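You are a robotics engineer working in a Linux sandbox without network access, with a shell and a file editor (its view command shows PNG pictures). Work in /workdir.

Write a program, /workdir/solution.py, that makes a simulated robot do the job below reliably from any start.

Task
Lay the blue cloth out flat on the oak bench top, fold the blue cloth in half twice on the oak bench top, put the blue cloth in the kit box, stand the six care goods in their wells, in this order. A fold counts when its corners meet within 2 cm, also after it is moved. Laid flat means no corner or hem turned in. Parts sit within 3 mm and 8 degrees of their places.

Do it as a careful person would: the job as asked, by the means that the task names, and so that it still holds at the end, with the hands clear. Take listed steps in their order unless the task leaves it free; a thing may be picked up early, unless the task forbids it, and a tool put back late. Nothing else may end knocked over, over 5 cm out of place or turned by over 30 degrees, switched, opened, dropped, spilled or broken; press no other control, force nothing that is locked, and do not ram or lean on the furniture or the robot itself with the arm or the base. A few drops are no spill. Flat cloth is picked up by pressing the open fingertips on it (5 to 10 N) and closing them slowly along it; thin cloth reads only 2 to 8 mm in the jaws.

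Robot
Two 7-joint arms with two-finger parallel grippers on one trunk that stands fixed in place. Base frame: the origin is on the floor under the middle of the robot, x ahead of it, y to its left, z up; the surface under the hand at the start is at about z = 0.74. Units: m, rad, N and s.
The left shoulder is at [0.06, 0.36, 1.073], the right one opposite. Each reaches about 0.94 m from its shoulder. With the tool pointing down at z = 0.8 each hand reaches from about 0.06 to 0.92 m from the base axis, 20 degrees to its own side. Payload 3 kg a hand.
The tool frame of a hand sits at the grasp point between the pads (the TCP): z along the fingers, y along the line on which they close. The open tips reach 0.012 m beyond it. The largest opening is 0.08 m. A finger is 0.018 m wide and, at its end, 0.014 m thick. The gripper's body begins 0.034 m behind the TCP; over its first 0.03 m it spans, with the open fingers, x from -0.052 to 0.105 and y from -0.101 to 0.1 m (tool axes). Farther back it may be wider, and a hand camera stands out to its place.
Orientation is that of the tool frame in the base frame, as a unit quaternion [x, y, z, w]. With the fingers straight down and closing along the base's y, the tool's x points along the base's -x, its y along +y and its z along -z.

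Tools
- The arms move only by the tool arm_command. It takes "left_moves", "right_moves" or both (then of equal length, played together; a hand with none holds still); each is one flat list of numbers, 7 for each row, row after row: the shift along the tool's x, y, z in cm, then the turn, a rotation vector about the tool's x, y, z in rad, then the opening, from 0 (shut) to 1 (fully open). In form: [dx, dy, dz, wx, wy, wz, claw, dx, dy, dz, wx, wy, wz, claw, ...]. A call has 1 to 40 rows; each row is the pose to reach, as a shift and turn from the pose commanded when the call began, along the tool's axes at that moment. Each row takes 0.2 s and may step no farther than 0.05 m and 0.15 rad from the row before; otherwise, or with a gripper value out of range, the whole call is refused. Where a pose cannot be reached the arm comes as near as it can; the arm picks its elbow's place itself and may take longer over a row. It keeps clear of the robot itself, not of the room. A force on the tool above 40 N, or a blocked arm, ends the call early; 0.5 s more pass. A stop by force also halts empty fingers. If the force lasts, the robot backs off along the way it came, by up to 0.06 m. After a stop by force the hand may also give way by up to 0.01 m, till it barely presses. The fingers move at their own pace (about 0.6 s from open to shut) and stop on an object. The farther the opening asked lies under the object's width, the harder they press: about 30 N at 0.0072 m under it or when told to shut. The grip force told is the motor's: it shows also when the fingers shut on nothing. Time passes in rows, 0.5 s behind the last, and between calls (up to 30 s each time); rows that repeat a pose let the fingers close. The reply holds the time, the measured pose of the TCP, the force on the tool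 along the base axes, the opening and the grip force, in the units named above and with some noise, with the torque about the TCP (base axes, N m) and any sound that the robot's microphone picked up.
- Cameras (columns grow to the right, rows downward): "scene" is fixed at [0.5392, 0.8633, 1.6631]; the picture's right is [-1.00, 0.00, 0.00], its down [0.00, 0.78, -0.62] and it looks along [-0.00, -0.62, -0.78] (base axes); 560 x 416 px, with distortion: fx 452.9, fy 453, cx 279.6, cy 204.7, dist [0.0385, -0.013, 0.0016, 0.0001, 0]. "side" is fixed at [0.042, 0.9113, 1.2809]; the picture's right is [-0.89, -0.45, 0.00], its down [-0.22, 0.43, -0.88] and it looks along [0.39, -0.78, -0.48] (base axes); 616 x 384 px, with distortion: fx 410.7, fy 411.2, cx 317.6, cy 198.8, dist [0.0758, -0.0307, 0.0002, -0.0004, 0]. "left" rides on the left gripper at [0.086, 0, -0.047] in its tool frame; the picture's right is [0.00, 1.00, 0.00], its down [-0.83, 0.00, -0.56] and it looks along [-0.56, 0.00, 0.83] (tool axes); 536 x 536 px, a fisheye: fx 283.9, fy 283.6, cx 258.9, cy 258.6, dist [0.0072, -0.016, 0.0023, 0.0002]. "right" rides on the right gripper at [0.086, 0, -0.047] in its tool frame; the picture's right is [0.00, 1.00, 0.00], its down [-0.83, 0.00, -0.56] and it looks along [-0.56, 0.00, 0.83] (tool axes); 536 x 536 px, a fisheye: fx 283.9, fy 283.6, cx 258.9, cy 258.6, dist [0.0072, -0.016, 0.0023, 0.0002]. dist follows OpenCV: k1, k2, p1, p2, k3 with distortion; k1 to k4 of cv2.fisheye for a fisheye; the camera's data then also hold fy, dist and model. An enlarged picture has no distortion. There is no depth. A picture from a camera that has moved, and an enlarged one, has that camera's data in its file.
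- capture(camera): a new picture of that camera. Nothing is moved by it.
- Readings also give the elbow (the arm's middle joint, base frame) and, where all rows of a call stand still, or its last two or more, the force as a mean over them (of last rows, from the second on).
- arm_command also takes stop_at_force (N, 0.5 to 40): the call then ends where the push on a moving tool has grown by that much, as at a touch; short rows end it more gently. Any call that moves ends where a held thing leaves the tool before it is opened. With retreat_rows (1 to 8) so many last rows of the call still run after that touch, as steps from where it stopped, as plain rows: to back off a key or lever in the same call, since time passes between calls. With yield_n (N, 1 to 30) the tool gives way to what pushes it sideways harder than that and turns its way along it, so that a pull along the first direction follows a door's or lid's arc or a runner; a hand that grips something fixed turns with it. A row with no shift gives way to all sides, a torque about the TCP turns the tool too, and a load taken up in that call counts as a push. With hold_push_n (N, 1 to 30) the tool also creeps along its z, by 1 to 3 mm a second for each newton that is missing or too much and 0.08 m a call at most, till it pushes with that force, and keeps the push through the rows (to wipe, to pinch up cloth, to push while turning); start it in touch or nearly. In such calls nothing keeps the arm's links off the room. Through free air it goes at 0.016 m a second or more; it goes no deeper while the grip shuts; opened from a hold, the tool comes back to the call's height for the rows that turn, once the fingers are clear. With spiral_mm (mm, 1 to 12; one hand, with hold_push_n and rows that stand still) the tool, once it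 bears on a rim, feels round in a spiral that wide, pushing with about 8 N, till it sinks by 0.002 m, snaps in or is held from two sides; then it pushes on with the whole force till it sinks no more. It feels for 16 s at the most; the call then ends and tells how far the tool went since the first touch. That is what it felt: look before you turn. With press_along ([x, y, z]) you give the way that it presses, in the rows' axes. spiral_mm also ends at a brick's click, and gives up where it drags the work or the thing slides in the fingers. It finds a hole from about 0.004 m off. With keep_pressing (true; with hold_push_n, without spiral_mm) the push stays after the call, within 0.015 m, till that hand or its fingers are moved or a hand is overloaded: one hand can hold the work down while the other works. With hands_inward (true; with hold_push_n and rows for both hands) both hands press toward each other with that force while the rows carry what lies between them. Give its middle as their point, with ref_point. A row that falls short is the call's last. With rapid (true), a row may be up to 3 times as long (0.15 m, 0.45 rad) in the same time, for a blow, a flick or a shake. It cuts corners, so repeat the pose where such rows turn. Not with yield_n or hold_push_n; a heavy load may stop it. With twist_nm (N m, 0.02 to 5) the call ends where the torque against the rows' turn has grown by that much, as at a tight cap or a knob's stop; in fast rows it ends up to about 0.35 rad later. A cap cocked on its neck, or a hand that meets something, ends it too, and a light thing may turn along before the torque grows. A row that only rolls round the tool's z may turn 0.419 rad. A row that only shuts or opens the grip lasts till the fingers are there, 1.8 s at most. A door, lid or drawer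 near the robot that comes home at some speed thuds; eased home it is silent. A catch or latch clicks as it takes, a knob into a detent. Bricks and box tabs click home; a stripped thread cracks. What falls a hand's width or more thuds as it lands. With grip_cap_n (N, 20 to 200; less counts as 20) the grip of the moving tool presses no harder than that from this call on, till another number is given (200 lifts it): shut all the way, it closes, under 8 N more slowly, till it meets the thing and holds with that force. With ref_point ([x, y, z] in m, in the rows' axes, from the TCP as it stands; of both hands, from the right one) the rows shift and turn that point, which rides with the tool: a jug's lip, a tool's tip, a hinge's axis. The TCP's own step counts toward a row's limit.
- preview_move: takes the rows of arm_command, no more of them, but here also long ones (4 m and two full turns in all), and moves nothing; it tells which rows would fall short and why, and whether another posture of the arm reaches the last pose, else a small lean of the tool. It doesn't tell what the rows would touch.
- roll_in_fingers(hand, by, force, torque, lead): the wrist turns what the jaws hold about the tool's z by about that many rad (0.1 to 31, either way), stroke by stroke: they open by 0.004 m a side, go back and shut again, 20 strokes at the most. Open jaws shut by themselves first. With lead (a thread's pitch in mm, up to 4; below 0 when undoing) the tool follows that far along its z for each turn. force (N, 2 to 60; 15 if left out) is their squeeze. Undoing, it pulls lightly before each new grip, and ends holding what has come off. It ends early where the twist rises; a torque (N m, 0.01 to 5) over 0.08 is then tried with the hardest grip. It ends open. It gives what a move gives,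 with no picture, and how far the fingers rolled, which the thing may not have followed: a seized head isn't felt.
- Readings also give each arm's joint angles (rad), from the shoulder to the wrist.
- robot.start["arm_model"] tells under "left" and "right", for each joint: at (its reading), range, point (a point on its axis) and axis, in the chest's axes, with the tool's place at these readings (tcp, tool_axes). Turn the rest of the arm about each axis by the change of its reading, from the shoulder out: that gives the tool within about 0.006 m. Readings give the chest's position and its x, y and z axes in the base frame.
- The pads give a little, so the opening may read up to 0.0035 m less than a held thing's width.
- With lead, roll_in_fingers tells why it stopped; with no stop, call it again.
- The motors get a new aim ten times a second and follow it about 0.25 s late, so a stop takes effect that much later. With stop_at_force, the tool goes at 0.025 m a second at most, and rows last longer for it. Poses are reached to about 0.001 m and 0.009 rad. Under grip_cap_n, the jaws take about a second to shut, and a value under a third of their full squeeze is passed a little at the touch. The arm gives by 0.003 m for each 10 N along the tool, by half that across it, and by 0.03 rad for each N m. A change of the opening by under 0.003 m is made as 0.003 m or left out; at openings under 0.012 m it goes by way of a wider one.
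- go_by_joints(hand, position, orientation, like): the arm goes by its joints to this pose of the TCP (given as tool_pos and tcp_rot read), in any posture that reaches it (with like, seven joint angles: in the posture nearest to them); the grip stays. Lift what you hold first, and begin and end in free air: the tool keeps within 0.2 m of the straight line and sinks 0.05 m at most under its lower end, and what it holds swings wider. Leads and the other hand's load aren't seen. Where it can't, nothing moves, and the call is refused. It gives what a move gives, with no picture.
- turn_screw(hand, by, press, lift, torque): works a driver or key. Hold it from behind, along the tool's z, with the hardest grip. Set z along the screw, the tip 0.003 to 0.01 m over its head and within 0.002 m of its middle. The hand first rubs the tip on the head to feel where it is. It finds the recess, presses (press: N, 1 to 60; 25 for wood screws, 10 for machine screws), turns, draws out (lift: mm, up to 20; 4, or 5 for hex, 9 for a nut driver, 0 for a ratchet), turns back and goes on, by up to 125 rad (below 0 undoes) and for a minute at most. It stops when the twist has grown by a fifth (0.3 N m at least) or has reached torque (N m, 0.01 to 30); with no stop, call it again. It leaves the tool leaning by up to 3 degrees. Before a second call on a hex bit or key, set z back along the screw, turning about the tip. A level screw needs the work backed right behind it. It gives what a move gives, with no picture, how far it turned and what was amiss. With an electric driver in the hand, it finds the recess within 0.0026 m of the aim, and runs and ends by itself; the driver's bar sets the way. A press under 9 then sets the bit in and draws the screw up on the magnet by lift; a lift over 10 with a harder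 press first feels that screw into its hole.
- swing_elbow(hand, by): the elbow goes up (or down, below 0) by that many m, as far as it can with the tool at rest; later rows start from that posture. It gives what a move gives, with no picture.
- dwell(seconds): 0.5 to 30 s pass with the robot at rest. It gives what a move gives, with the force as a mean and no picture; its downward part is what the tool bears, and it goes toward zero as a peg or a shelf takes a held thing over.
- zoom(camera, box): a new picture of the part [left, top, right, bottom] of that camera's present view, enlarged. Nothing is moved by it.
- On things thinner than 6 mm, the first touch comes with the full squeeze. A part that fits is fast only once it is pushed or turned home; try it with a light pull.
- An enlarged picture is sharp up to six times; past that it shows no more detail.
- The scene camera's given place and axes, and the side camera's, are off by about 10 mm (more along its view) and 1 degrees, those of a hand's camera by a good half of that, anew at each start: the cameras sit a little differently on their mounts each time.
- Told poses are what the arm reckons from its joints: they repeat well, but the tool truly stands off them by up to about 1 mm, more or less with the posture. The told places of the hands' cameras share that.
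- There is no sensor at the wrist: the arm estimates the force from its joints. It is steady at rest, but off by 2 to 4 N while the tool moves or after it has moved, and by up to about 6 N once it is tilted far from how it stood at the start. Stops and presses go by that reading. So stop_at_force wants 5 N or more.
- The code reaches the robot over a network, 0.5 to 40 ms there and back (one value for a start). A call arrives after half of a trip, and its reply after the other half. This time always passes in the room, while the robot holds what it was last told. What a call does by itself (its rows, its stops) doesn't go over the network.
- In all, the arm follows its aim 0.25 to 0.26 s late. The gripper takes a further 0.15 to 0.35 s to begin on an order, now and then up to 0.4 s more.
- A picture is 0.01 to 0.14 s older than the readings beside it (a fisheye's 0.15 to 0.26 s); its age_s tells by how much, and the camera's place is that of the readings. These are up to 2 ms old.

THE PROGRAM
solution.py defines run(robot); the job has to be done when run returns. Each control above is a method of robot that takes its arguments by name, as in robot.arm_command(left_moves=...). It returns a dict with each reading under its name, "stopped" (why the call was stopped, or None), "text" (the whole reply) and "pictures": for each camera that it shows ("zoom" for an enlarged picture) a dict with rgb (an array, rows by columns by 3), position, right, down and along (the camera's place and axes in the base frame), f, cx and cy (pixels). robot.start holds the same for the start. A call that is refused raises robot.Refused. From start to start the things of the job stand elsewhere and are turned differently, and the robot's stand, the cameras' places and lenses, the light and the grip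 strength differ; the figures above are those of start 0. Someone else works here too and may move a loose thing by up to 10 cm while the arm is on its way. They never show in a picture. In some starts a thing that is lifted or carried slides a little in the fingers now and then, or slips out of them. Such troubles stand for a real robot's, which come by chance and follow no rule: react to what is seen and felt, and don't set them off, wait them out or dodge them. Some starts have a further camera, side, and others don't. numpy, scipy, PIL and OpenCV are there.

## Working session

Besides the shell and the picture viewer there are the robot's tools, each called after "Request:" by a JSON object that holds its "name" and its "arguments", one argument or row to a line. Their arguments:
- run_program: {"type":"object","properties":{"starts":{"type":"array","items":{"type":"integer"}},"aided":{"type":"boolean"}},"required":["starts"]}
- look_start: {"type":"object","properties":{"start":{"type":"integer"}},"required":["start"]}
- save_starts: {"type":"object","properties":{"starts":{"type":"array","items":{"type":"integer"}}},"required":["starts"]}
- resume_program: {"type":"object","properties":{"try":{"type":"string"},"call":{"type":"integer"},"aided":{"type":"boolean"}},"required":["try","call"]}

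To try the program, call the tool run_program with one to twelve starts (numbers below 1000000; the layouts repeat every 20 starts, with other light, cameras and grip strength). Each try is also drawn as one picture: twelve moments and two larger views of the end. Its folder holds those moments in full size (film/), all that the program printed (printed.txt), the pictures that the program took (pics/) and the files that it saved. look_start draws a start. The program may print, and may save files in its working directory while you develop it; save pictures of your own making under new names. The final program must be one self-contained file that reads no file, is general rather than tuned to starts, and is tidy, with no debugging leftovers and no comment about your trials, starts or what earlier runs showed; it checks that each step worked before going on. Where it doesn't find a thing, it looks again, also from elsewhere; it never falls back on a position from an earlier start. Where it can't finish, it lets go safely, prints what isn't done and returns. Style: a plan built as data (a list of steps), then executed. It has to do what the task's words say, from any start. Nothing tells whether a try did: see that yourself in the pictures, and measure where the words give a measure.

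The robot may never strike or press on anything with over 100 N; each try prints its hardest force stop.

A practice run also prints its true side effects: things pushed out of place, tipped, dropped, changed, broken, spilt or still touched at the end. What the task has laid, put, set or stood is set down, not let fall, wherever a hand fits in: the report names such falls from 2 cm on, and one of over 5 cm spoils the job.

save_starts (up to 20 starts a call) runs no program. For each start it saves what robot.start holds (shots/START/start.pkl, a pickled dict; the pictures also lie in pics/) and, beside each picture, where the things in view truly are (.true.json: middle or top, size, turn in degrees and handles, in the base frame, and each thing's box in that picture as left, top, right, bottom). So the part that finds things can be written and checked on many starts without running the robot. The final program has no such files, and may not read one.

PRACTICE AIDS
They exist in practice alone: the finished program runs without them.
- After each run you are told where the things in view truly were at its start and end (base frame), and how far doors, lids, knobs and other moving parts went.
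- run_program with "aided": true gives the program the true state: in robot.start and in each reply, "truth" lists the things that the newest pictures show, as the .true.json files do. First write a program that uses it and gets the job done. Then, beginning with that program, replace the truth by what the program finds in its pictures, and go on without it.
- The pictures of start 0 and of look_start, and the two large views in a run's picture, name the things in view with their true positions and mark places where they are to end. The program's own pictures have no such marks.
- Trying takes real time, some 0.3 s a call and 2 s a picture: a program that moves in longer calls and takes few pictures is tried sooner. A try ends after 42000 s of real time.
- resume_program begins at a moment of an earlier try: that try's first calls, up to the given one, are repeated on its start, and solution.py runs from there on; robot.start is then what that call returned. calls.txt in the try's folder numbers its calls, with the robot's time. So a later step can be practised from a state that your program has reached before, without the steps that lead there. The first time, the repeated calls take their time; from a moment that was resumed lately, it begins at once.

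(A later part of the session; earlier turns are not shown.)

```bash
cd /workdir && cat src/b_bench.py src/c_find.py
```

```text
# ---------------------------------------------------------------- the bench, and the cameras' mounts

OUTWARD = np.array([[-1.0, 0.0], [1.0, 0.0], [0.0, -1.0], [0.0, 1.0]])     # near, far, right, left edge


def rough_edges(views):
    """How far the oak top extends along each outward direction."""
    extents = []
    for view in views:
        rows, columns = np.nonzero(largest_blob(warmth(view.colour) > 0.16))
        if len(rows) > 2000:
            places = view.places(np.c_[columns, rows], BENCH_Z)
            places = places[norm(places - view.origin[:2]) < 0.7]
            extents.append(np.percentile(places @ OUTWARD.T, 99.9, axis=0))
    if len(extents) < 4:
        raise Trouble("the bench top is not in view")
    return np.sort(extents, axis=0)[-2]


def edge_pixels(view, edges, k):
    """Pixels that lie on one edge of the bench top."""
    out, along = OUTWARD[k], OUTWARD[3 if k < 2 else 1]
    low, high = (-edges[2], edges[3]) if k < 2 else (-edges[0], edges[1])
    across = edges[k] + np.arange(-0.04, 0.04, 0.0005)
    points = np.arange(low + 0.02, high - 0.02, 0.005)[:, None, None] * along + across[:, None] * out
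    strip = view.sample(view.colour, at_height(points, BENCH_Z))
    drop = -cv2.Sobel(cv2.GaussianBlur(strip[..., 0] - strip[..., 2], (0, 0), 2), -1, 1, 0)
    at = 20 + np.argmax(drop[:, 20:-20], axis=1)
    line = np.arange(len(at))
    pixels = view.pixels(at_height(points[line, at], BENCH_Z))
    near = norm(points[line, at] - view.origin[:2]) < 2.2 * (view.origin[2] - BENCH_Z)
    good = ((warmth(strip[line, at - 16]) > 0.18) & (warmth(strip[line, at + 16]) < 0.12)
            & (norm(pixels - view.centre) < 0.53 * len(view.colour)) & near
            & (pixels.min(1) > 8) & (pixels.max(1) < len(view.colour) - 8)
            & (view.origin[:2] @ out < edges[k] - 0.02))
    return pixels[good]


def calibrate(views):
    """The error of each hand camera's mount, and the bench's edges, from views at several yaws."""
    edges = rough_edges([v for hand in HANDS for v in views[hand]])
    seen = [(view, k, edge_pixels(view, edges, k)) for hand in HANDS for view in views[hand] for k in range(4)]

    def misses(x):
        for hand, mount in zip(HANDS, x[:12].reshape(2, 6)):
            for view in views[hand]:
                view.remount(mount)
        outward = OUTWARD @ np.array([unit(x[16]), unit(x[16] + np.pi / 2)])
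        off = [x[:12] / 0.01]
        for view, k, pixels in seen:
            normal = at_height(outward[k] * (view.origin[2] - BENCH_Z), x[12 + k] - view.origin[:2] @ outward[k])
            off.append(view.rays(pixels) @ normal * view.focal[0] / norm(normal))
        return np.concatenate(off)

    x = start = np.r_[np.zeros(12), edges, 0.0]
    for tolerance in (6.0, 1.5, 0.5):
        x = least_squares(misses, x, bounds=(start - 0.05, start + 0.05), loss="cauchy", f_scale=tolerance,
                          x_scale=0.01).x
    if np.median(np.abs(misses(x))) > 1.0:
        raise Trouble("the bench's edges do not agree between the views")
    return dict(zip(HANDS, x[:12].reshape(2, 6))), x[12:16] * [-1, 1, -1, 1]


# ---------------------------------------------------------------- finding the wells and the goods

INSERT_Z = 0.7635
WELL_FLOOR_Z = 0.744
WELL_PLAY = 0.0015              # a well is this much wider than its good

# hues in degrees; band and cap: profiles (height, radius) of the part that has those hues and of what is above it;
# mark: a height near the top, and how hue, saturation and value count towards telling it from the other end
Good = namedtuple("Good", "name width height hues saturations band cap mark")
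PALE, DEEP, DARK = (0, -1, 0), (0, 1, 0), (0, 0, -1)
GOODS = [
    Good("pink polish jar", 0.038, 0.042, (325, 370), (0.22, 0.62),
         ((0.002, 0.019), (0.0425, 0.019)), (), (0.036, DEEP)),
    Good("green silk reel", 0.025, 0.046, (95, 147), (0.28, 1),
         ((0.004, 0.0116), (0.045, 0.0116)), ((0.045, 0.013), (0.046, 0.013)), (0.046, PALE)),
    Good("purple pearl vial", 0.016, 0.050, (262, 325), (0.25, 1),
         ((0.001, 0.0072), (0.044, 0.0072)), ((0.044, 0.0083), (0.050, 0.0083)), (0.047, PALE)),
    Good("yellow wax stick", 0.020, 0.056, (38, 58), (0.64, 1),
         ((0.002, 0.0093), (0.048, 0.0093)), ((0.048, 0.0105), (0.056, 0.0105)), (0.053, PALE)),
    Good("red dusting brush", 0.014, 0.057, (-6, 20), (0.58, 1),
         ((0.002, 0.0057), (0.038, 0.0057)), ((0.038, 0.007), (0.057, 0.007)), (0.051, DARK)),
    Good("teal wash bottle", 0.031, 0.070, (149, 200), (0.28, 1),
         ((0.003, 0.0147), (0.049, 0.0147), (0.058, 0.0095)), ((0.058, 0.0095), (0.070, 0.0095)), (0.065, PALE)),
]
UP = np.array([0.0, 0.0, 1.0])
# foot: middle of a good's foot; axis: from there towards its top; fit: how well that agrees with the pictures
Placement = namedtuple("Placement", "foot axis fit", defaults=(UP, 0.0))


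def find_wells(view, low, high, grain=0.0004):
    """The empty wells in a part of the bench, narrowest first, as rows of x, y and width."""
    plan = view.plan(low, high, INSERT_Z, grain)
    grey = plan.mean(-1)
    size = int(0.044 / grain) | 1
    rim = cv2.blur(cv2.morphologyEx(grey, cv2.MORPH_CLOSE, np.ones((size, size))), (15, 15))
    dark = (grey < 0.76 * rim).astype(np.uint8)
    _, labels, stats, centres = cv2.connectedComponentsWithStats(dark)
    wells = []
    for (_, _, w, h, area), centre in zip(stats[1:], centres[1:]):
        width = 2 * grain * np.sqrt(area / np.pi)
        if 0.011 < width < 0.048 and 0.62 < area / max(w, h) ** 2 < 0.86:
            xy = low + grain * centre[::-1]
            xy, width, cream = fit_well(view, xy, width)
            if cream:
                wells.append([*xy, width])
    return np.array(sorted(wells, key=lambda well: well[2])).reshape(-1, 3)


def fit_well(view, xy, width):
    """Fits a circle to where a well's dark meets the cream insert."""
    spokes = unit(np.linspace(0, 2 * np.pi, 48, endpoint=False)).T
    radii = width / 2 + np.arange(-0.003, 0.004, 0.0001)
    fan = view.sample(view.colour, at_height(xy + spokes[:, None] * radii[:, None], INSERT_Z))
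    rise = cv2.Sobel(cv2.blur(fan.mean(-1), (7, 1)), -1, 1, 0)
    rim = xy + spokes * radii[np.argmax(rise, axis=1), None]
    fit = least_squares(lambda c: norm(rim - c[:2]) - c[2], [*xy, width / 2], loss="cauchy", f_scale=0.0003).x
    around = fan[:, -1]
    cream = (np.abs(warmth(around) - 0.08) < 0.08) & (around[:, 1] > 0.91 * around[:, 0]) & (around[:, 1] > 55)
    round_ = np.median(np.abs(norm(rim - fit[:2]) - fit[2])) < 0.0008
    return fit[:2], 2 * fit[2], round_ and cream.mean() > 0.75


def refine_mount(views, sightings, mount):
    """Improves a camera's mount until the six wells fall on the same places in all its views."""
    pixels = [view.pixels(at_height(wells[:, :2], INSERT_Z)) for view, wells in zip(views, sightings)]

    def places(trial):
        for view in views:
            view.remount(trial)
        return np.array([view.places(uv, INSERT_Z) for view, uv in zip(views, pixels)])

    def misses(trial):
        found = places(trial)
        height = np.mean([view.origin[2] for view in views]) - INSERT_Z
        return np.r_[(found - found.mean(0)).ravel() / (0.001 * height), (trial - mount) / 0.003]

    better = least_squares(misses, mount, loss="soft_l1", x_scale=0.003).x
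    return better, places(better).mean(0)


def hue_mask(view, good):
    hue, saturation, value = np.moveaxis(view.hsv, -1, 0)
    (low, high), (least, most) = good.hues, good.saturations
    mask = ((hue - low) % 360 < high - low) & (saturation > least) & (saturation <= most) & (value > 25)
    return cv2.morphologyEx(mask.astype(np.uint8), cv2.MORPH_CLOSE, np.ones((3, 3)))


def sightings_of(view, good):
    """Patches of a good's hue and about its size: the pixel at the middle of each, and how well it fits."""
    _, _, stats, centres = cv2.connectedComponentsWithStats(hue_mask(view, good))
    found, side = [], 2 * good.band[0][1] * good.band[-1][0]
    for area, pixel in zip(stats[1:, cv2.CC_STAT_AREA], centres[1:]):
        ray = view.rays(pixel)
        if area >= 10 and ray[2] < -0.3:
            shown = area * ((BENCH_Z + 0.02 - view.origin[2]) / ray[2] / view.focal[0]) ** 2
            if 0.2 * side * max(norm(ray[:2]), 0.3) < shown < 2.0 * side:
                found.append((pixel, min(shown / side, 1.0)))
    return found


def find_good(views, good, edges):
    """Where most views see this good on the right hand's part of the bench, or None."""
    votes = np.array([[*view.places(pixel, BENCH_Z + good.band[-1][0] / 2), fit]
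                      for view in views for pixel, fit in sightings_of(view, good)]).reshape(-1, 3)
    votes = votes[(votes[:, :2] > edges[[0, 2]]).all(1) & (votes[:, :2] < edges[[1, 3]]).all(1)]
    votes = votes[norm(votes[:, :2] - SHOULDER["right"][:2]) < 0.9]
    if not len(votes):
        return None
    weights = votes[:, 2] * (norm(votes[:, None, :2] - votes[:, :2]) < 0.02)
    return np.average(votes[:, :2], axis=0, weights=weights[np.argmax(weights.sum(1))])


class Silhouette:
    """The patch of a good's hue near a place in one view, to compare with the good as it would look there."""

    RING = unit(np.linspace(0, 2 * np.pi, 20, endpoint=False)).T

    def __init__(self, view, good, near):
        self.view, self.good = view, good
        half = int(0.075 * view.focal[0] / max(norm(near - view.origin), 0.12))
        self.corner = np.int32(view.pixels(near)) - half
        onto = np.c_[np.eye(2), -self.corner]
        self.mask = cv2.warpAffine(hue_mask(view, good) * 255, onto, (2 * half, 2 * half))

    def draw(self, canvas, profile, foot, axis, shade):
        across = np.linalg.svd(axis[None])[2][1:]
        points = np.vstack([foot + height * axis + radius * self.RING @ across for height, radius in profile])
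        hull = cv2.convexHull(np.int32((self.view.pixels(points) - self.corner) * 16))
        cv2.fillConvexPoly(canvas, hull, shade, cv2.LINE_AA, 4)

    def overlap(self, foot, axis):
        """How many pixels the patch and the drawn good share, and how many they cover together."""
        good, canvas = self.good, np.zeros_like(self.mask)
        self.draw(canvas, good.band, foot, axis, 255)
        if good.cap and (self.view.origin - foot) @ axis > good.cap[0][0]:
            self.draw(canvas, good.cap, foot, axis, 0)
        return np.array([cv2.sumElems(join(canvas, self.mask))[0] for join in (cv2.min, cv2.max)]) / 255


def agreement(silhouettes, foot, axis):
    shared, covered = sum(silhouette.overlap(foot, axis) for silhouette in silhouettes)
    return shared / max(covered, 1.0)


def fit_placement(silhouettes, placed, start, steps):
    """The placement that agrees best with the silhouettes; placed(x) gives a foot and an axis."""
    simplex = np.vstack([start, start + np.diag(steps)])
    best = minimize(lambda x: -agreement(silhouettes, *placed(x)), start, method="Nelder-Mead",
                    options=dict(initial_simplex=simplex, xatol=0.05 * max(steps), fatol=0.001, maxfev=250))
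    return Placement(*placed(best.x), -best.fun)


def stands(placement):
    return placement.axis[2] > 0.5


def middle_of_good(good, placement):
    return placement.foot + good.height / 2 * placement.axis


def fit_level(silhouettes, guess):
    """The placement, shifted on its floor."""
    return fit_placement(silhouettes, lambda x: (at_height(x, guess.foot[2]), guess.axis), guess.foot[:2], [0.005] * 2)


def fit_lying(silhouettes, middle, way):
    """From a guess at the middle of the band and at the heading of the axis."""
    half = silhouettes[0].good.band[-1][0] / 2

    def placed(x):
        axis = at_height(unit(x[3] / half), 0.0)
        return x[:3] - half * axis, axis

    return fit_placement(silhouettes, placed, np.r_[middle, way * half], [0.005] * 4)


def top_end_first(view, good, lying):
    """The placement of a lying good, turned end for end if its mark shows at the other end."""
    other = Placement(lying.foot + (good.band[0][0] + good.band[-1][0]) * lying.axis, -lying.axis, lying.fit)
    height, weights = good.mark
    patch = 0.001 * np.array(list(product(range(-2, 3), range(-2, 3), [0])))

    def marked(placement):
        return np.median(view.sample(view.hsv, (placement.foot + height * placement.axis + patch)[None]) @ weights)

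    return max(lying, other, key=marked)


def locate(views, good, xy, floors):
    """How a good stands on one of these floors near xy, or else how it lies; the last view is from straight above."""
    middle = at_height(xy, np.mean(floors) + good.width / 2)
    silhouettes = [Silhouette(view, good, middle) for view in views]
    standing = max((fit_level(silhouettes, Placement(at_height(xy, z))) for z in floors), key=lambda placement: placement.fit)
    if standing.fit > 0.75:
        return standing
    lying = max((fit_lying(silhouettes, middle, way) for way in np.arange(6) * np.pi / 3),
                key=lambda placement: placement.fit)
    return standing if standing.fit > lying.fit - 0.05 else top_end_first(views[-1], good, lying)


def fit_slide(view, good, foot):
    """Where a held good is whose foot ought to be there, if it can only have slid along its axis."""
    silhouettes = [Silhouette(view, good, foot + good.height / 2 * UP)]
    tried = [foot + slide * UP for slide in np.arange(-0.03, 0.008, 0.001)]
    return max((Placement(f, UP, agreement(silhouettes, f, UP)) for f in tried), key=lambda placement: placement.fit)
```

```bash
cd /workdir && cat src/d_shape.py src/e_room.py
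```

```text
# ---------------------------------------------------------------- the cloth's outline

CLOTH_SIDE = 0.285
BLUNT = 0.0095                  # a corner that falls this short is turned in
STEP = 0.002                    # between the points of an outline

# inward: heading of the bisector; squareness: near 1 for a right angle with straight legs
Vertex = namedtuple("Vertex", "index xy inward angle squareness")
# xy: where two hems would meet; short: how far before that the cloth ends
Tip = namedtuple("Tip", "xy outward short")


def cross(a, b):
    return a[..., 0] * b[..., 1] - a[..., 1] * b[..., 0]


class Shape:
    """The outline of the cloth from above, counter-clockwise."""

    def __init__(self, outline):
        ring = np.vstack([outline, outline[:1]])
        run = np.r_[0, np.cumsum(norm(np.diff(ring, axis=0)))]
        points = np.array([np.interp(np.arange(0, run[-1], STEP), run, column) for column in ring.T]).T
        area = cross(points, np.roll(points, -1, 0)).sum() / 2
        self.points, self.area = points[::int(np.sign(area))], abs(area)
        self.share = self.area / CLOTH_SIDE ** 2
        moments = cv2.moments(np.float32(self.points))
        self.middle = np.array([moments["m10"], moments["m01"]]) / moments["m00"]
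        self.frame = frame = cv2.boxPoints(cv2.minAreaRect(np.float32(self.points * 1000))) / 1000
        self.centre = frame.mean(0)
        self.sides = sorted((frame[1] - frame[0], frame[2] - frame[1]), key=norm)
        self.missing = norm(frame[:, None] - self.points).min(1).max()      # of the worst corner of the frame
        self.vertices = self.find_vertices()
        self.corners = [max(self.vertices, key=lambda v: v.xy @ (corner - self.centre), default=None) for corner in frame]

    def stretch(self, first, last):
        return self.points[np.arange(first, last + 1) % len(self.points)]

    def find_vertices(self, leg=14):
        ahead, behind = (np.roll(self.points, k, 0) - self.points for k in (-leg, leg))
        angle = np.arctan2(cross(ahead, behind), (ahead * behind).sum(1)) % (2 * np.pi)
        sharpest = np.min([np.roll(angle, k) for k in range(-leg, leg + 1)], axis=0)
        vertices = []
        for i in np.flatnonzero((angle == sharpest) & (angle < 2.4)):
            legs = [self.stretch(i + 2, i + 25), self.stretch(i - 25, i - 2)[::-1]]
            opening = (heading(legs[1][-1] - legs[1][0]) - heading(legs[0][-1] - legs[0][0])) % (2 * np.pi)
            squareness = np.exp(-((opening - np.pi / 2) / 0.35) ** 2 - (max(map(bulge, legs)) / 0.005) ** 2)
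            vertices.append(Vertex(i, self.points[i], heading(ahead[i]) + angle[i] / 2, angle[i], squareness))
        return vertices

    def bulge_between(self, a, b):
        """How far the outline strays from the straight line between two vertices, on the nearer way round."""
        i, j = sorted((a.index, b.index))
        return min(bulge(self.stretch(i, j)), bulge(self.stretch(j, i + len(self.points))))

    def spans(self, apart):
        """The lengths between corners that are so many apart: 1 for the hems, 2 for the diagonals."""
        places = np.array([corner.xy for corner in self.corners])
        return norm(places - np.roll(places, -apart, 0))

    def is_nearly_square(self):
        return (self.share > 0.80 and len(self.vertices) >= 4 and self.spans(1).min() > 0.17 and self.missing < 0.055
                and norm(self.sides[1]) < CLOTH_SIDE + 0.035 and max(tip.short for tip in self.tips()) < 0.035)

    def tip_at(self, corner):
        """Extends the two hems near a corner of the frame until they meet."""
        outward = unit(heading(corner - self.centre))
        near = self.points[np.abs(norm(self.points - corner) - 0.075) < 0.03]
        hems = [near[side * cross(near - corner, outward) > 0] for side in (1, -1)]
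        (p, u), (q, v) = ((hem.mean(0), np.linalg.svd(hem - hem.mean(0))[2][0]) for hem in hems)
        meet = p + u * cross(q - p, v) / cross(u, v)
        return Tip(meet, outward, float(((meet - self.points) @ outward).min()))

    def tips(self):
        return [self.tip_at(corner) for corner in self.frame]

    def middle_lines(self):
        """The middle of the four corners, and the two lines that join the middles of opposite hems."""
        places = np.array([corner.xy for corner in self.corners])
        middles = (places + np.roll(places, -1, 0)) / 2
        return places.mean(0), middles[:2] - middles[2:]

    def is_flat(self, slack):
        """Whether all four tips show, and no hem or diagonal is short by more than this."""
        return (self.is_nearly_square() and self.share > 0.93 and max(tip.short for tip in self.tips()) < BLUNT
                and max(corner.angle for corner in self.corners) < 2.0 and self.spans(1).min() > CLOTH_SIDE - slack
                and self.spans(2).min() > np.sqrt(2) * (CLOTH_SIDE - slack))

    def is_oblong(self, short, long, within):
        """Whether it fills a rectangle of this size out to its corners."""
        size = norm(np.array(self.sides))
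        return bool(len(self.vertices) >= 4 and np.abs(size - [short, long]).max() < within
                    and self.missing < within + 0.004 and self.area > (size[0] - within) * (size[1] - within))


def bulge(points):
    chord = points[-1] - points[0]
    return np.abs(cross(points - points[0], chord)).max() / max(norm(chord), 1e-6)


def pair_merit(shape, a, b):
    """How likely two vertices are the ends of one hem."""
    length = norm(a.xy - b.xy)
    hem = np.exp(-(shape.bulge_between(a, b) / 0.025) ** 2 - ((length - CLOTH_SIDE + 0.005) / 0.03) ** 2)
    pointed = sum(min(2.4 - vertex.angle, 0.8) for vertex in (a, b))
    return a.squareness + b.squareness + 2 * hem + 0.5 * pointed + 2 * (1 - abs(length / CLOTH_SIDE - 1))

# ---------------------------------------------------------------- what is where

BAY_FROM_WELLS = 0.145          # from the middle of the wells to the middle of the cloth's compartment
BAY_SIDE = 0.182
BOX_TOP_Z = 0.766


class Room:
    """The bench, the box, the goods and the bystanders, as last seen."""

    def __init__(self, arms):
        self.arms = arms
        self.edges = None           # near x, far x, right y, left y
        self.wells = {}             # good -> place of its well
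        self.bay = None             # middle of the cloth's compartment
        self.goods = {}             # good -> place
        self.seated = set()
        self.bystanders = np.zeros((0, 4))
        self.work = None            # middle of the square on which the cloth is worked

    def survey(self):
        """Looks over the bench with both hands, and calibrates their cameras on its edges."""
        arms = self.arms
        views = {h: [arms.look(h)] for h in HANDS}
        for x, y, yaw, height in ((0.54, 0.30, 0.0, 0.42), (0.62, 0.24, np.pi / 2, 0.29), (0.53, 0.26, np.pi, 0.39)):
            arms.travel({h: view_pose(h, (x, y * SIDE[h]), -SIDE[h] * yaw, height) for h in HANDS}, rest=1)
            for h in HANDS:
                views[h].append(arms.look(h))
        arms.mount, self.edges = calibrate(views)
        arms.walls = (self.edges[1] + 0.005, self.edges[2] - 0.005)
        views = views["left"] + views["right"]
        low, high = self.edges[[0, 2]], self.edges[[1, 3]]
        wells = max((find_wells(view, low, high, 0.001) for view in views[4:]), key=len)
        if len(wells) < 4:
            raise Trouble("the wells are not in view")
        self.measure_box(np.median(wells[:, :2], axis=0))
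        self.look_for_goods(views)
        self.bystanders = self.find_bystanders(views)
        left_of_box = self.bay[1] + BAY_SIDE / 2 + 0.055 + CLOTH_SIDE / 2
        self.work = np.array([max(self.edges[0] + 0.04 + CLOTH_SIDE / 2, 0.55), max(left_of_box, 0.08)])

    def measure_box(self, around):
        """Looks at the wells from several sides, which also refines the right camera's mount."""
        arms, views, sightings = self.arms, [], []
        for yaw, back in ((np.pi, 0.0), (np.pi / 2, 0.0), (0.0, 0.0), (0.0, 0.07), (np.pi / 4, 0.02), (2.3, 0.04)):
            arms.travel({"left": parked("left"), "right": pitched(around - back * unit(yaw), 0.91, yaw, 0)}, rest=1)
            view = arms.look("right")
            wells = find_wells(view, around - 0.22, around + 0.22)
            if len(wells) == len(GOODS):
                around = wells[:, :2].mean(0)
                views.append(view)
                sightings.append(wells)
            if len(views) == 4:
                break
        else:
            raise Trouble("the six wells were not seen from several sides")
        arms.mount["right"], places = refine_mount(views, sightings, arms.mount["right"])
        self.wells = dict(zip(sorted(GOODS, key=lambda good: good.width), places))
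        across = np.linalg.svd(places - places.mean(0))[2][1]
        bays = places.mean(0) + BAY_FROM_WELLS * np.array([across, -across])
        colours = sum(warmth(view.sample(view.colour, at_height(bays[None], BENCH_Z))[0]) for view in views)
        self.bay = bays[np.argmin(colours)]

    def find_bystanders(self, views, grain=0.005):
        """Posts round whatever hides the oak from every view, besides the cloth, the box and the goods."""
        low, high = self.edges[[0, 2]] + 0.02, self.edges[[1, 3]] - 0.02
        plans = np.array([view.plan(low, high, BENCH_Z, grain) for view in views])
        oak = (warmth(plans) > 0.12) & (warmth(plans) < 0.42)
        blue = (warmth(plans) < -0.12) & (plans[..., 1] > plans[..., 0])
        disc = cv2.getStructuringElement(cv2.MORPH_ELLIPSE, (9, 9))
        cloth = cv2.dilate((~oak.any(0) & (blue.sum(0) > 1)).astype(np.uint8), disc)
        hidden = cv2.morphologyEx((~oak.any(0) & (cloth == 0)).astype(np.uint8), cv2.MORPH_OPEN, disc)
        known = np.array([self.bay, self.wells_middle(), *self.goods.values()])
        rims = [rim[::2] for rim, _ in outlines(hidden, low, grain) if norm(rim.mean(0) - known).min() > 0.08]
        return np.array([[*xy, 0.006, BENCH_Z + 0.10] for rim in rims for xy in rim]).reshape(-1, 4)

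    def wells_middle(self):
        return np.mean(list(self.wells.values()), axis=0)

    def box_heading(self):
        return heading(self.wells_middle() - self.bay)

    def follow_box(self, view, least=1):
        """Moves the box, as remembered, onto the empty wells in this view. Returns how far, or None if too few show."""
        seen = find_wells(view, self.wells_middle() - 0.2, self.wells_middle() + 0.2)
        empty = [good for good in GOODS if good not in self.seated]
        known = np.array([self.wells[good] for good in empty]).reshape(-1, 2)
        alike = np.abs(seen[:, 2:] - [good.width + WELL_PLAY for good in empty]) < 0.003
        options = []
        for (i, k), turn in product(np.argwhere(alike), np.arange(-0.6, 0.61, 0.02)):
            moved = turned(known - known[k], turn) + seen[i, :2]
            near = alike * np.maximum(0.005 - norm(seen[:, None, :2] - moved), 0)
            options.append((near.sum() - 0.01 * norm(moved - known).mean(), turn, np.argwhere(near > 0).tolist()))
        _, turn, pairs = max(options, default=(0, 0, []))
        if len(pairs) < least:
            return None
        now, before = (places[index, :2] for places, index in zip((seen, known), np.transpose(pairs)))

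        def follow(xy):
            return turned(xy - before.mean(0), turn) + now.mean(0)

        self.bay = follow(self.bay)
        self.wells = {good: follow(xy) for good, xy in self.wells.items()}
        self.wells.update({empty[k]: seen[i, :2] for i, k in pairs})
        self.goods.update({good: self.wells[good] for good in self.seated})
        return norm(now - before).max()

    def look_at_box(self):
        """Finds the box again while its wells are empty."""
        for yaw, height in ((np.pi / 2, 0.26), (0.0, 0.36), (np.pi, 0.36)):
            view = self.arms.look_from("right", view_pose("right", self.wells_middle(), yaw, height))
            if self.follow_box(view, least=4) is not None:
                return
        raise Trouble("the box is not to be seen")

    def look_for_goods(self, views, goods=GOODS):
        """Updates the places of the goods that these views show; returns those that they don't."""
        found = {good: find_good(views, good, self.edges) for good in goods}
        self.goods.update({good: xy for good, xy in found.items() if xy is not None})
        return [good for good, xy in found.items() if xy is None]

    def overview(self, good):
        """Looks for the loose goods from high up, and from elsewhere too, until this one has been seen."""
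        near, (_, y) = self.edges[0], self.wells_middle()
        for xy, yaw in (((max(near + 0.22, 0.5), y + 0.05), 0.0), ((near + 0.25, y + 0.3), 0.0),
                        ((near + 0.3, y - 0.05), np.pi), ((near + 0.15, y + 0.1), np.pi / 2)):
            view = self.arms.look_from("right", view_pose("right", xy, yaw, 0.37, 0.4), {"left": parked("left")})
            if good not in self.look_for_goods([view], [g for g in GOODS if g not in self.seated]):
                return
        raise Trouble(f"the {good.name} is not to be seen")

    def floors_at(self, xy):
        """The heights on which a good may rest about there."""
        along, across = turned(xy - self.bay, -self.box_heading())
        if abs(across) > 0.10 or not -0.10 < along < 0.21:
            return [BENCH_Z]
        return [WELL_FLOOR_Z, INSERT_Z if along > BAY_SIDE / 2 else BENCH_Z + 0.012]

    def posts(self, but=None):
        """Everything that stands on the bench, as upright posts."""
        rows = [[*xy, good.width / 2, BENCH_Z + good.height + 0.004 * (good in self.seated)]
                for good, xy in self.goods.items() if good != but]
        for u, v in product(np.arange(-0.09, 0.201, 0.01), np.arange(-0.09, 0.091, 0.01)):
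            rim = max(-u, abs(v), u - 0.11) > 0.085
            if rim or u > 0.085:
                rows.append([*(self.bay + turned((u, v), self.box_heading())), 0.006, BOX_TOP_Z if rim else INSERT_Z])
        return np.concatenate([rows, self.bystanders])

    def clearance(self, pose, but=None):
        posts = self.posts(but)
        return clearance(pose, posts[norm(posts[:, :2] - xy_of(pose)) < 0.16], self.arms.walls)

    def goods_clearance(self, pose):
        posts = self.posts()
        return clearance(pose, posts[posts[:, 3] > BOX_TOP_Z], self.arms.walls)

    def in_cloths_way(self, xy):
        """Whether a good there would stand on the work square, or between it and the box."""
        return xy[1] > self.work[1] - 0.26 or (abs(xy[0] - self.bay[0]) < 0.12 and xy[1] > self.bay[1] - 0.09)
```

```bash
cd /workdir && cat src/f_goods.py
```

```text
# ---------------------------------------------------------------- handling the goods

HOVER_Z = 0.88
PITCHES = (0, -0.1, -0.2, -0.32, -0.45, -0.56, 0.15, 0.3, 0.45, 0.56)
YAWS = np.arange(-2.5, 2.51, 0.2)       # from the middle of the wrist's range

# span: of the good between the fingers; height: of the TCP over the floor; across: from the yaw to a lying good's axis
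Hold = namedtuple("Hold", "good span height pitch across", defaults=(None,))


def standing_holds(good):
    """On the body, yet high enough for the fingertips to clear the box."""
    return [Hold(good, good.width, max(0.035, good.height - 0.030) + 0.007 * abs(pitch), pitch) for pitch in PITCHES]


def lying_holds(good):
    """By the sides, or by the ends."""
    return [Hold(good, good.height if quarter % 2 else good.width, max(good.width / 2, 0.0145) + 0.004 * abs(pitch),
                 pitch, quarter * np.pi / 2) for quarter, pitch in product(range(4), (0, -0.2, 0.2, -0.4, 0.35, -0.55, -0.7))]


def raising_holds(good):
    """A slanting hold on a lying good, and the same hold once the good stands: the hand leans as far as it can."""
    height = min(good.width / 2 + 0.009, 0.025)
    lying = np.arctan2(0.034, 0.052) + np.arcsin((height - 0.0015) / np.hypot(0.034, 0.052))
    upright = np.pi / 2 - lying - 0.05
    from_foot = max(0.105 * np.sin(upright) - 0.034 * np.cos(upright) + 0.003, 0.035)
    return Hold(good, good.width, height, -lying, 0.0), Hold(good, good.width, from_foot, upright)


def pose_for(hold, xy, floor, yaw):
    yaw = wrap(yaw, middle_yaw("right", xy))
    return pitched(xy, floor + hold.height, yaw, hold.pitch, min(hold.span + 0.016, FULL_GAP))


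class Goods:
    """Picks the care goods up with the right hand and sets them down again."""

    def __init__(self, arms, room):
        self.arms, self.room = arms, room
        self.hold = None            # how the last good was gripped

    def best_pose(self, options, xy, floor):
        """Of these holds and yaws at xy, the roomiest and plainest: its pose, the hold and the room."""
        middle, posts = middle_yaw("right", xy), self.room.posts(but=options[0][0].good)
        posts = posts[(norm(posts[:, :2] - xy) < 0.16) & (np.abs(posts[:, 3] - floor) > 0.001)]
        rated = []
        for hold, yaw in options:
            pose = pose_for(hold, xy, floor, yaw)
            if all(in_reach("right", pose._replace(z=z)) for z in (pose.z, CLEAR_Z)):
                free = clearance(pose, posts, self.arms.walls)
                cost = 0.012 * abs(hold.pitch) + 0.001 * abs(pose.yaw - middle + 0.6) + 0.2 * hold.span
                rated.append((min(free, 0.012) - cost - (free < 0.001), pose, hold, free))
        if not rated:
            raise Trouble(f"no pose reaches the {options[0][0].good.name}")
        return max(rated, key=lambda option: option[0])[1:]

    def any_yaw(self, holds, xy, floor):
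        return self.best_pose(list(product(holds, middle_yaw("right", xy) + YAWS)), xy, floor)

    def sight_pose(self, pose):
        """A hovering pose, as the given one is turned, with the camera as nearly over it as can be."""
        hover = pose._replace(z=HOVER_Z)
        ahead = 0.13 * np.tan(max(pitch_of(pose) - 0.1, 0.0))
        offset = rotation_of(hover).apply(CAMERA_ON_TOOL)[:2] + ahead * unit(pose.yaw)
        for share in (1.0, 0.7, 0.4):
            moved = shifted(hover, -share * offset)
            if in_reach("right", moved) and clearance(moved, self.room.bystanders, self.arms.walls) > 0.015:
                return moved
        return hover

    def find(self, good):
        """Looks at the good from close by, aslant and from above, and tells how it stands or lies."""
        arms, room = self.arms, self.room
        for _ in range(3):
            room.overview(good)
            pose, *_ = self.any_yaw(standing_holds(good), room.goods[good], max(room.floors_at(room.goods[good])))
            arms.travel({"right": pose._replace(z=CLEAR_Z)}, rest=1)
            aslant = arms.look("right")
            if room.look_for_goods([aslant], [good]) or norm(room.goods[good] - xy_of(pose)) > 0.03:
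                continue
            arms.go({"right": [self.sight_pose(shifted(pose, room.goods[good] - xy_of(pose)))]}, rest=1)
            placement = locate([aslant, arms.look("right")], good, room.goods[good], room.floors_at(room.goods[good]))
            found(good,placement)
            if placement.fit > 0.3:
                room.goods[good] = middle_of_good(good, placement)[:2]
                return placement
        raise Trouble(f"the {good.name} was not where it had been seen")

    def hover_over(self, good, placement, pose):
        """Brings the open fingers just over the good; returns the pose, moved to where the good is seen from there."""
        arms = self.arms
        over = placement.foot[2] + (good.height if stands(placement) else good.width / 2) + TIP + 0.014
        arms.go({"right": arms.route("right", pose._replace(z=over))[int(arms.pose("right").z < CLEAR_Z):]}, rest=1)
        silhouettes = [Silhouette(arms.look("right"), good, middle_of_good(good, placement))]
        seen = fit_level(silhouettes, placement)
        found(good,seen)
        if seen.fit < 0.6 * placement.fit or norm(seen.foot - placement.foot) > 0.01:
            raise Trouble(f"the {good.name} was not where it had been seen")
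        return shifted(pose, (seen.foot - placement.foot)[:2] * 0.7)

    def grip(self, placement, pose, hold):
        arms = self.arms
        pose = self.hover_over(hold.good, placement, pose)
        if stands(placement):
            arms.go({"right": [pose]}, step=0.012, rest=1)
        elif self.lower(pose, arms.pose("right").z) > 0.006:
            raise Trouble(f"the fingers do not fit round the {hold.good.name}")
        else:
            arms.move({"right": [pose._replace(z=max(pose.z, arms.pose("right").z + 0.001))]})
        arms.set_gap(["right"], 0.0)
        self.hold = hold
        self.check_hold()
        arms.go({"right": [arms.pose("right")._replace(z=CLEAR_Z)]}, step=0.03)
        self.check_hold()

    def pick(self, good, placement):
        """Picks the good up as it stands or lies."""
        middle = middle_of_good(good, placement)
        if stands(placement):
            pose, hold, free = self.any_yaw(standing_holds(good), middle[:2], placement.foot[2])
        else:
            floor = middle[2] - good.width / 2 if len(self.room.floors_at(middle[:2])) > 1 else BENCH_Z
            options = [(hold, heading(placement.axis) - hold.across) for hold in lying_holds(good)]
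            pose, hold, free = self.best_pose(options, middle[:2], floor)
        log('pick',good.name,np.array(pose[2:6]),hold[1:],'free',free)
        if free < (0.001 if stands(placement) else -0.004):
            raise Trouble(f"there is no room round the {good.name}")
        self.grip(placement, pose, hold)

    def is_holding(self):
        arms = self.arms
        return self.hold and arms.asked_gap["right"] == 0 and -0.007 < arms.gap("right") - self.hold.span < 0.004

    def check_hold(self):
        if not self.is_holding():
            raise Trouble(f"the {self.hold.good.name} is not in the fingers")

    def lower(self, pose, from_z):
        """Lowers the hand towards the pose until something touches; returns how high above the pose that was."""
        arms = self.arms
        arms.go({"right": [pose._replace(z=from_z)]}, rest=1)
        arms.go({"right": [pose._replace(z=from_z)]})
        arms.move({"right": [pose._replace(z=pose.z - 0.001)]}, step=0.0025, rest=1, stop_at_force=6)
        return arms.pose("right").z - pose.z

    def release(self):
        arms, hold = self.arms, self.hold
        pose = arms.pose("right")._replace(gap=min(hold.span + 0.016, FULL_GAP))
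        if self.room.clearance(pose, but=hold.good) < 0.003:
            pose = pose._replace(gap=hold.span + 0.009)
        arms.set_gap(["right"], pose.gap)
        arms.go({"right": [pose._replace(z=pose.z + 0.04)]}, step=0.015)
        arms.go({"right": [pose._replace(z=CLEAR_Z)]})
        self.room.goods[hold.good] = xy_of(pose)

    def set_down(self, pose):
        """Carries the held good there, lowers it onto the bench and lets go."""
        pose = pose._replace(z=pose.z - 0.002, gap=0.0)
        self.arms.travel({"right": pose._replace(z=CLEAR_Z)})
        self.check_hold()
        self.lower(pose, pose.z + 0.03)
        self.check_hold()
        self.release()

    def set_aside(self):
        """Sets the held good down beside the box, out of the cloth's way."""
        room = self.room
        spots = np.array(list(product(np.arange(room.edges[0] + 0.05, room.edges[1] - 0.12, 0.01),
                                      np.arange(room.edges[2] + 0.13, room.bay[1] + 0.02, 0.01))))
        xy = self.freest(spots[norm(spots - room.bay) > 0.15])
        self.set_down(self.any_yaw([self.hold], xy, BENCH_Z)[0])

    def freest(self, spots):
        """Of these spots, one in easy reach and with room round it."""
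        room = self.room
        spots = spots[np.abs(norm(spots - SHOULDER["right"][:2]) - 0.55) < 0.19]
        posts = room.posts(but=self.hold.good)
        free = (norm(spots[:, None] - posts[:, :2]) - posts[:, 2] + 0.04 * (posts[:, 3] <= BOX_TOP_Z)).min(1)
        return spots[np.argmax(np.minimum(free, 0.10) + 0.3 * np.minimum(spots[:, 0] - room.edges[0], 0.10)
                               + 0.1 * np.minimum(norm(spots - room.bay), 0.22)
                               - 0.02 * norm(spots - room.wells[self.hold.good]))]

    def open_spot(self):
        """A free spot where the cloth was worked, and the heading from the shoulder to it."""
        xy = self.freest(self.room.work + np.array(list(product(np.arange(-0.06, 0.13, 0.03), (-0.06, 0, 0.06)))))
        return xy, heading(xy - SHOULDER["right"][:2])

    def raise_up(self, good, placement):
        """Stands a fallen good up; if it does not lie right for that, only lays it down so that it does."""
        lying, upright = raising_holds(good)
        xy = (placement.foot + upright.height * placement.axis)[:2]
        pose = pose_for(lying, xy, BENCH_Z, heading(placement.axis))
        outward = unit(heading(xy - SHOULDER["right"][:2]))
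        if (all(in_reach("right", pose._replace(z=z)) for z in (pose.z, CLEAR_Z))
                and placement.axis[:2] @ outward < -0.5 and self.room.clearance(pose, but=good) > 0.001):
            log('RAISE',np.array(pose))
            self.grip(placement, pose, lying)
            self.hold = upright
            xy, way = self.open_spot()
            self.set_down(self.best_pose([(upright, way + turn) for turn in (0, -0.4, 0.4)], xy, BENCH_Z)[0])
        else:
            log('LAYOUT')
            self.pick(good, placement)
            xy, way = self.open_spot()
            options = [(self.hold, way + np.pi + turn - self.hold.across) for turn in (-0.3, -0.6)]
            self.set_down(self.best_pose(options, xy, BENCH_Z)[0])

    def aim_at_well(self, good):
        """Looks at the well and at the good in the fingers; returns the pose that seats the good."""
        arms, room = self.arms, self.room
        for attempt in range(4):
            pose = self.any_yaw([self.hold], room.wells[good], WELL_FLOOR_Z)[0]._replace(gap=0.0)
            arms.travel({"right": self.sight_pose(pose)._replace(z=CLEAR_Z + 0.08 * (attempt % 2))}, rest=1)
            self.check_hold()
            view, foot = arms.look("right"), arms.pose("right")[:3] - self.hold.height * UP
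            moved, held = room.follow_box(view), fit_slide(view, good, foot)
            log('well',good.name,moved,np.array(pose[3:6]),'slide',(held.foot-foot)[2]*1000,'fit',held.fit)
            if held.fit < 0.55:
                raise Trouble(f"the {good.name} has shifted in the fingers")
            if moved is not None and moved < 0.01 and attempt % 2 == 0:
                return shifted(pose, room.wells[good] - xy_of(pose), max(foot[2] - held.foot[2] - 0.003, 0.0))
        raise Trouble(f"the well of the {good.name} is not to be seen")

    def seat(self, good):
        """Stands the held good in its well."""
        arms = self.arms
        pose = self.aim_at_well(good)
        if self.room.clearance(pose._replace(gap=good.width + 0.009), but=good) < 0.0005:
            raise Trouble(f"there is no room round the well of the {good.name}")
        arms.go({"right": [pose._replace(z=CLEAR_Z)]})
        short = self.lower(pose._replace(z=pose.z - 0.001), pose.z + INSERT_Z - WELL_FLOOR_Z + 0.025)
        self.check_hold()
        if short > 0.010:
            down = rotation_of(arms.pose("right")).inv().apply(-UP)
            arms.move({"right": [arms.pose("right")]}, rest=1, hold_push_n=10, spiral_mm=4,
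                      press_along=[float(v) for v in down])
            short = arms.pose("right").z - pose.z
        log('seat',good.name,'short',short*1000,'off',(xy_of(arms.pose('right'))-xy_of(pose))*1000)
        if short > 0.012:
            raise Trouble(f"the {good.name} did not go into its well")
        self.release()
        self.room.seated.add(good)

    def clear_away(self, good):
        """Sets the good aside if it is in the cloth's way."""
        room = self.room
        if good not in room.goods or self.hold and self.hold.good == good:
            room.overview(good)
        if room.in_cloths_way(room.goods[good]):
            self.pick(good, self.find(good))
            self.set_aside()

    def stand_in_well(self, good):
        room = self.room
        for _ in range(5):
            if good in room.seated:
                return
            placement = self.find(good)
            if not stands(placement):
                self.raise_up(good, placement)
            elif norm(room.goods[good] - room.wells[good]) < 0.007:
                room.seated.add(good)
            else:
                self.pick(good, placement)
                return self.seat(good)
        raise Trouble(f"the {good.name} does not stay upright")

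    def check_all(self):
        """Looks into the box once more, from two sides: no well may be empty and no good elsewhere."""
        room = self.room
        middle = room.wells_middle()
        views = [self.arms.look_from("right", view_pose("right", middle + [shift, 0], 0.0, 0.28)) for shift in (0, -0.14)]
        empty = find_wells(views[0], middle - 0.12, middle + 0.12)[:, :2]
        for good in GOODS:
            xy = find_good(views, good, room.edges)
            log('check',good.name,None if xy is None else np.round((xy-room.wells[good])*1000),len(empty))
            if (norm(empty - room.wells[good]) < 0.01).any() or xy is not None and norm(xy - room.wells[good]) > 0.03:
                room.seated.discard(good)
        if len(room.seated) < len(GOODS):
            raise Trouble("not every good stands in its well")

    def let_go(self):
        """Rises, and sets a held good down on the bench: beside the box, else wherever the hand is."""
        arms = self.arms
        arms.move({"right": [arms.pose("right")._replace(z=max(arms.pose("right").z, CLEAR_Z))]}, step=0.03)
        if self.is_holding():
            with suppress(Trouble):
                self.set_aside()
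        if self.is_holding():
            self.lower(arms.pose("right")._replace(z=BENCH_Z + self.hold.height), CLEAR_Z)
            self.release()
```

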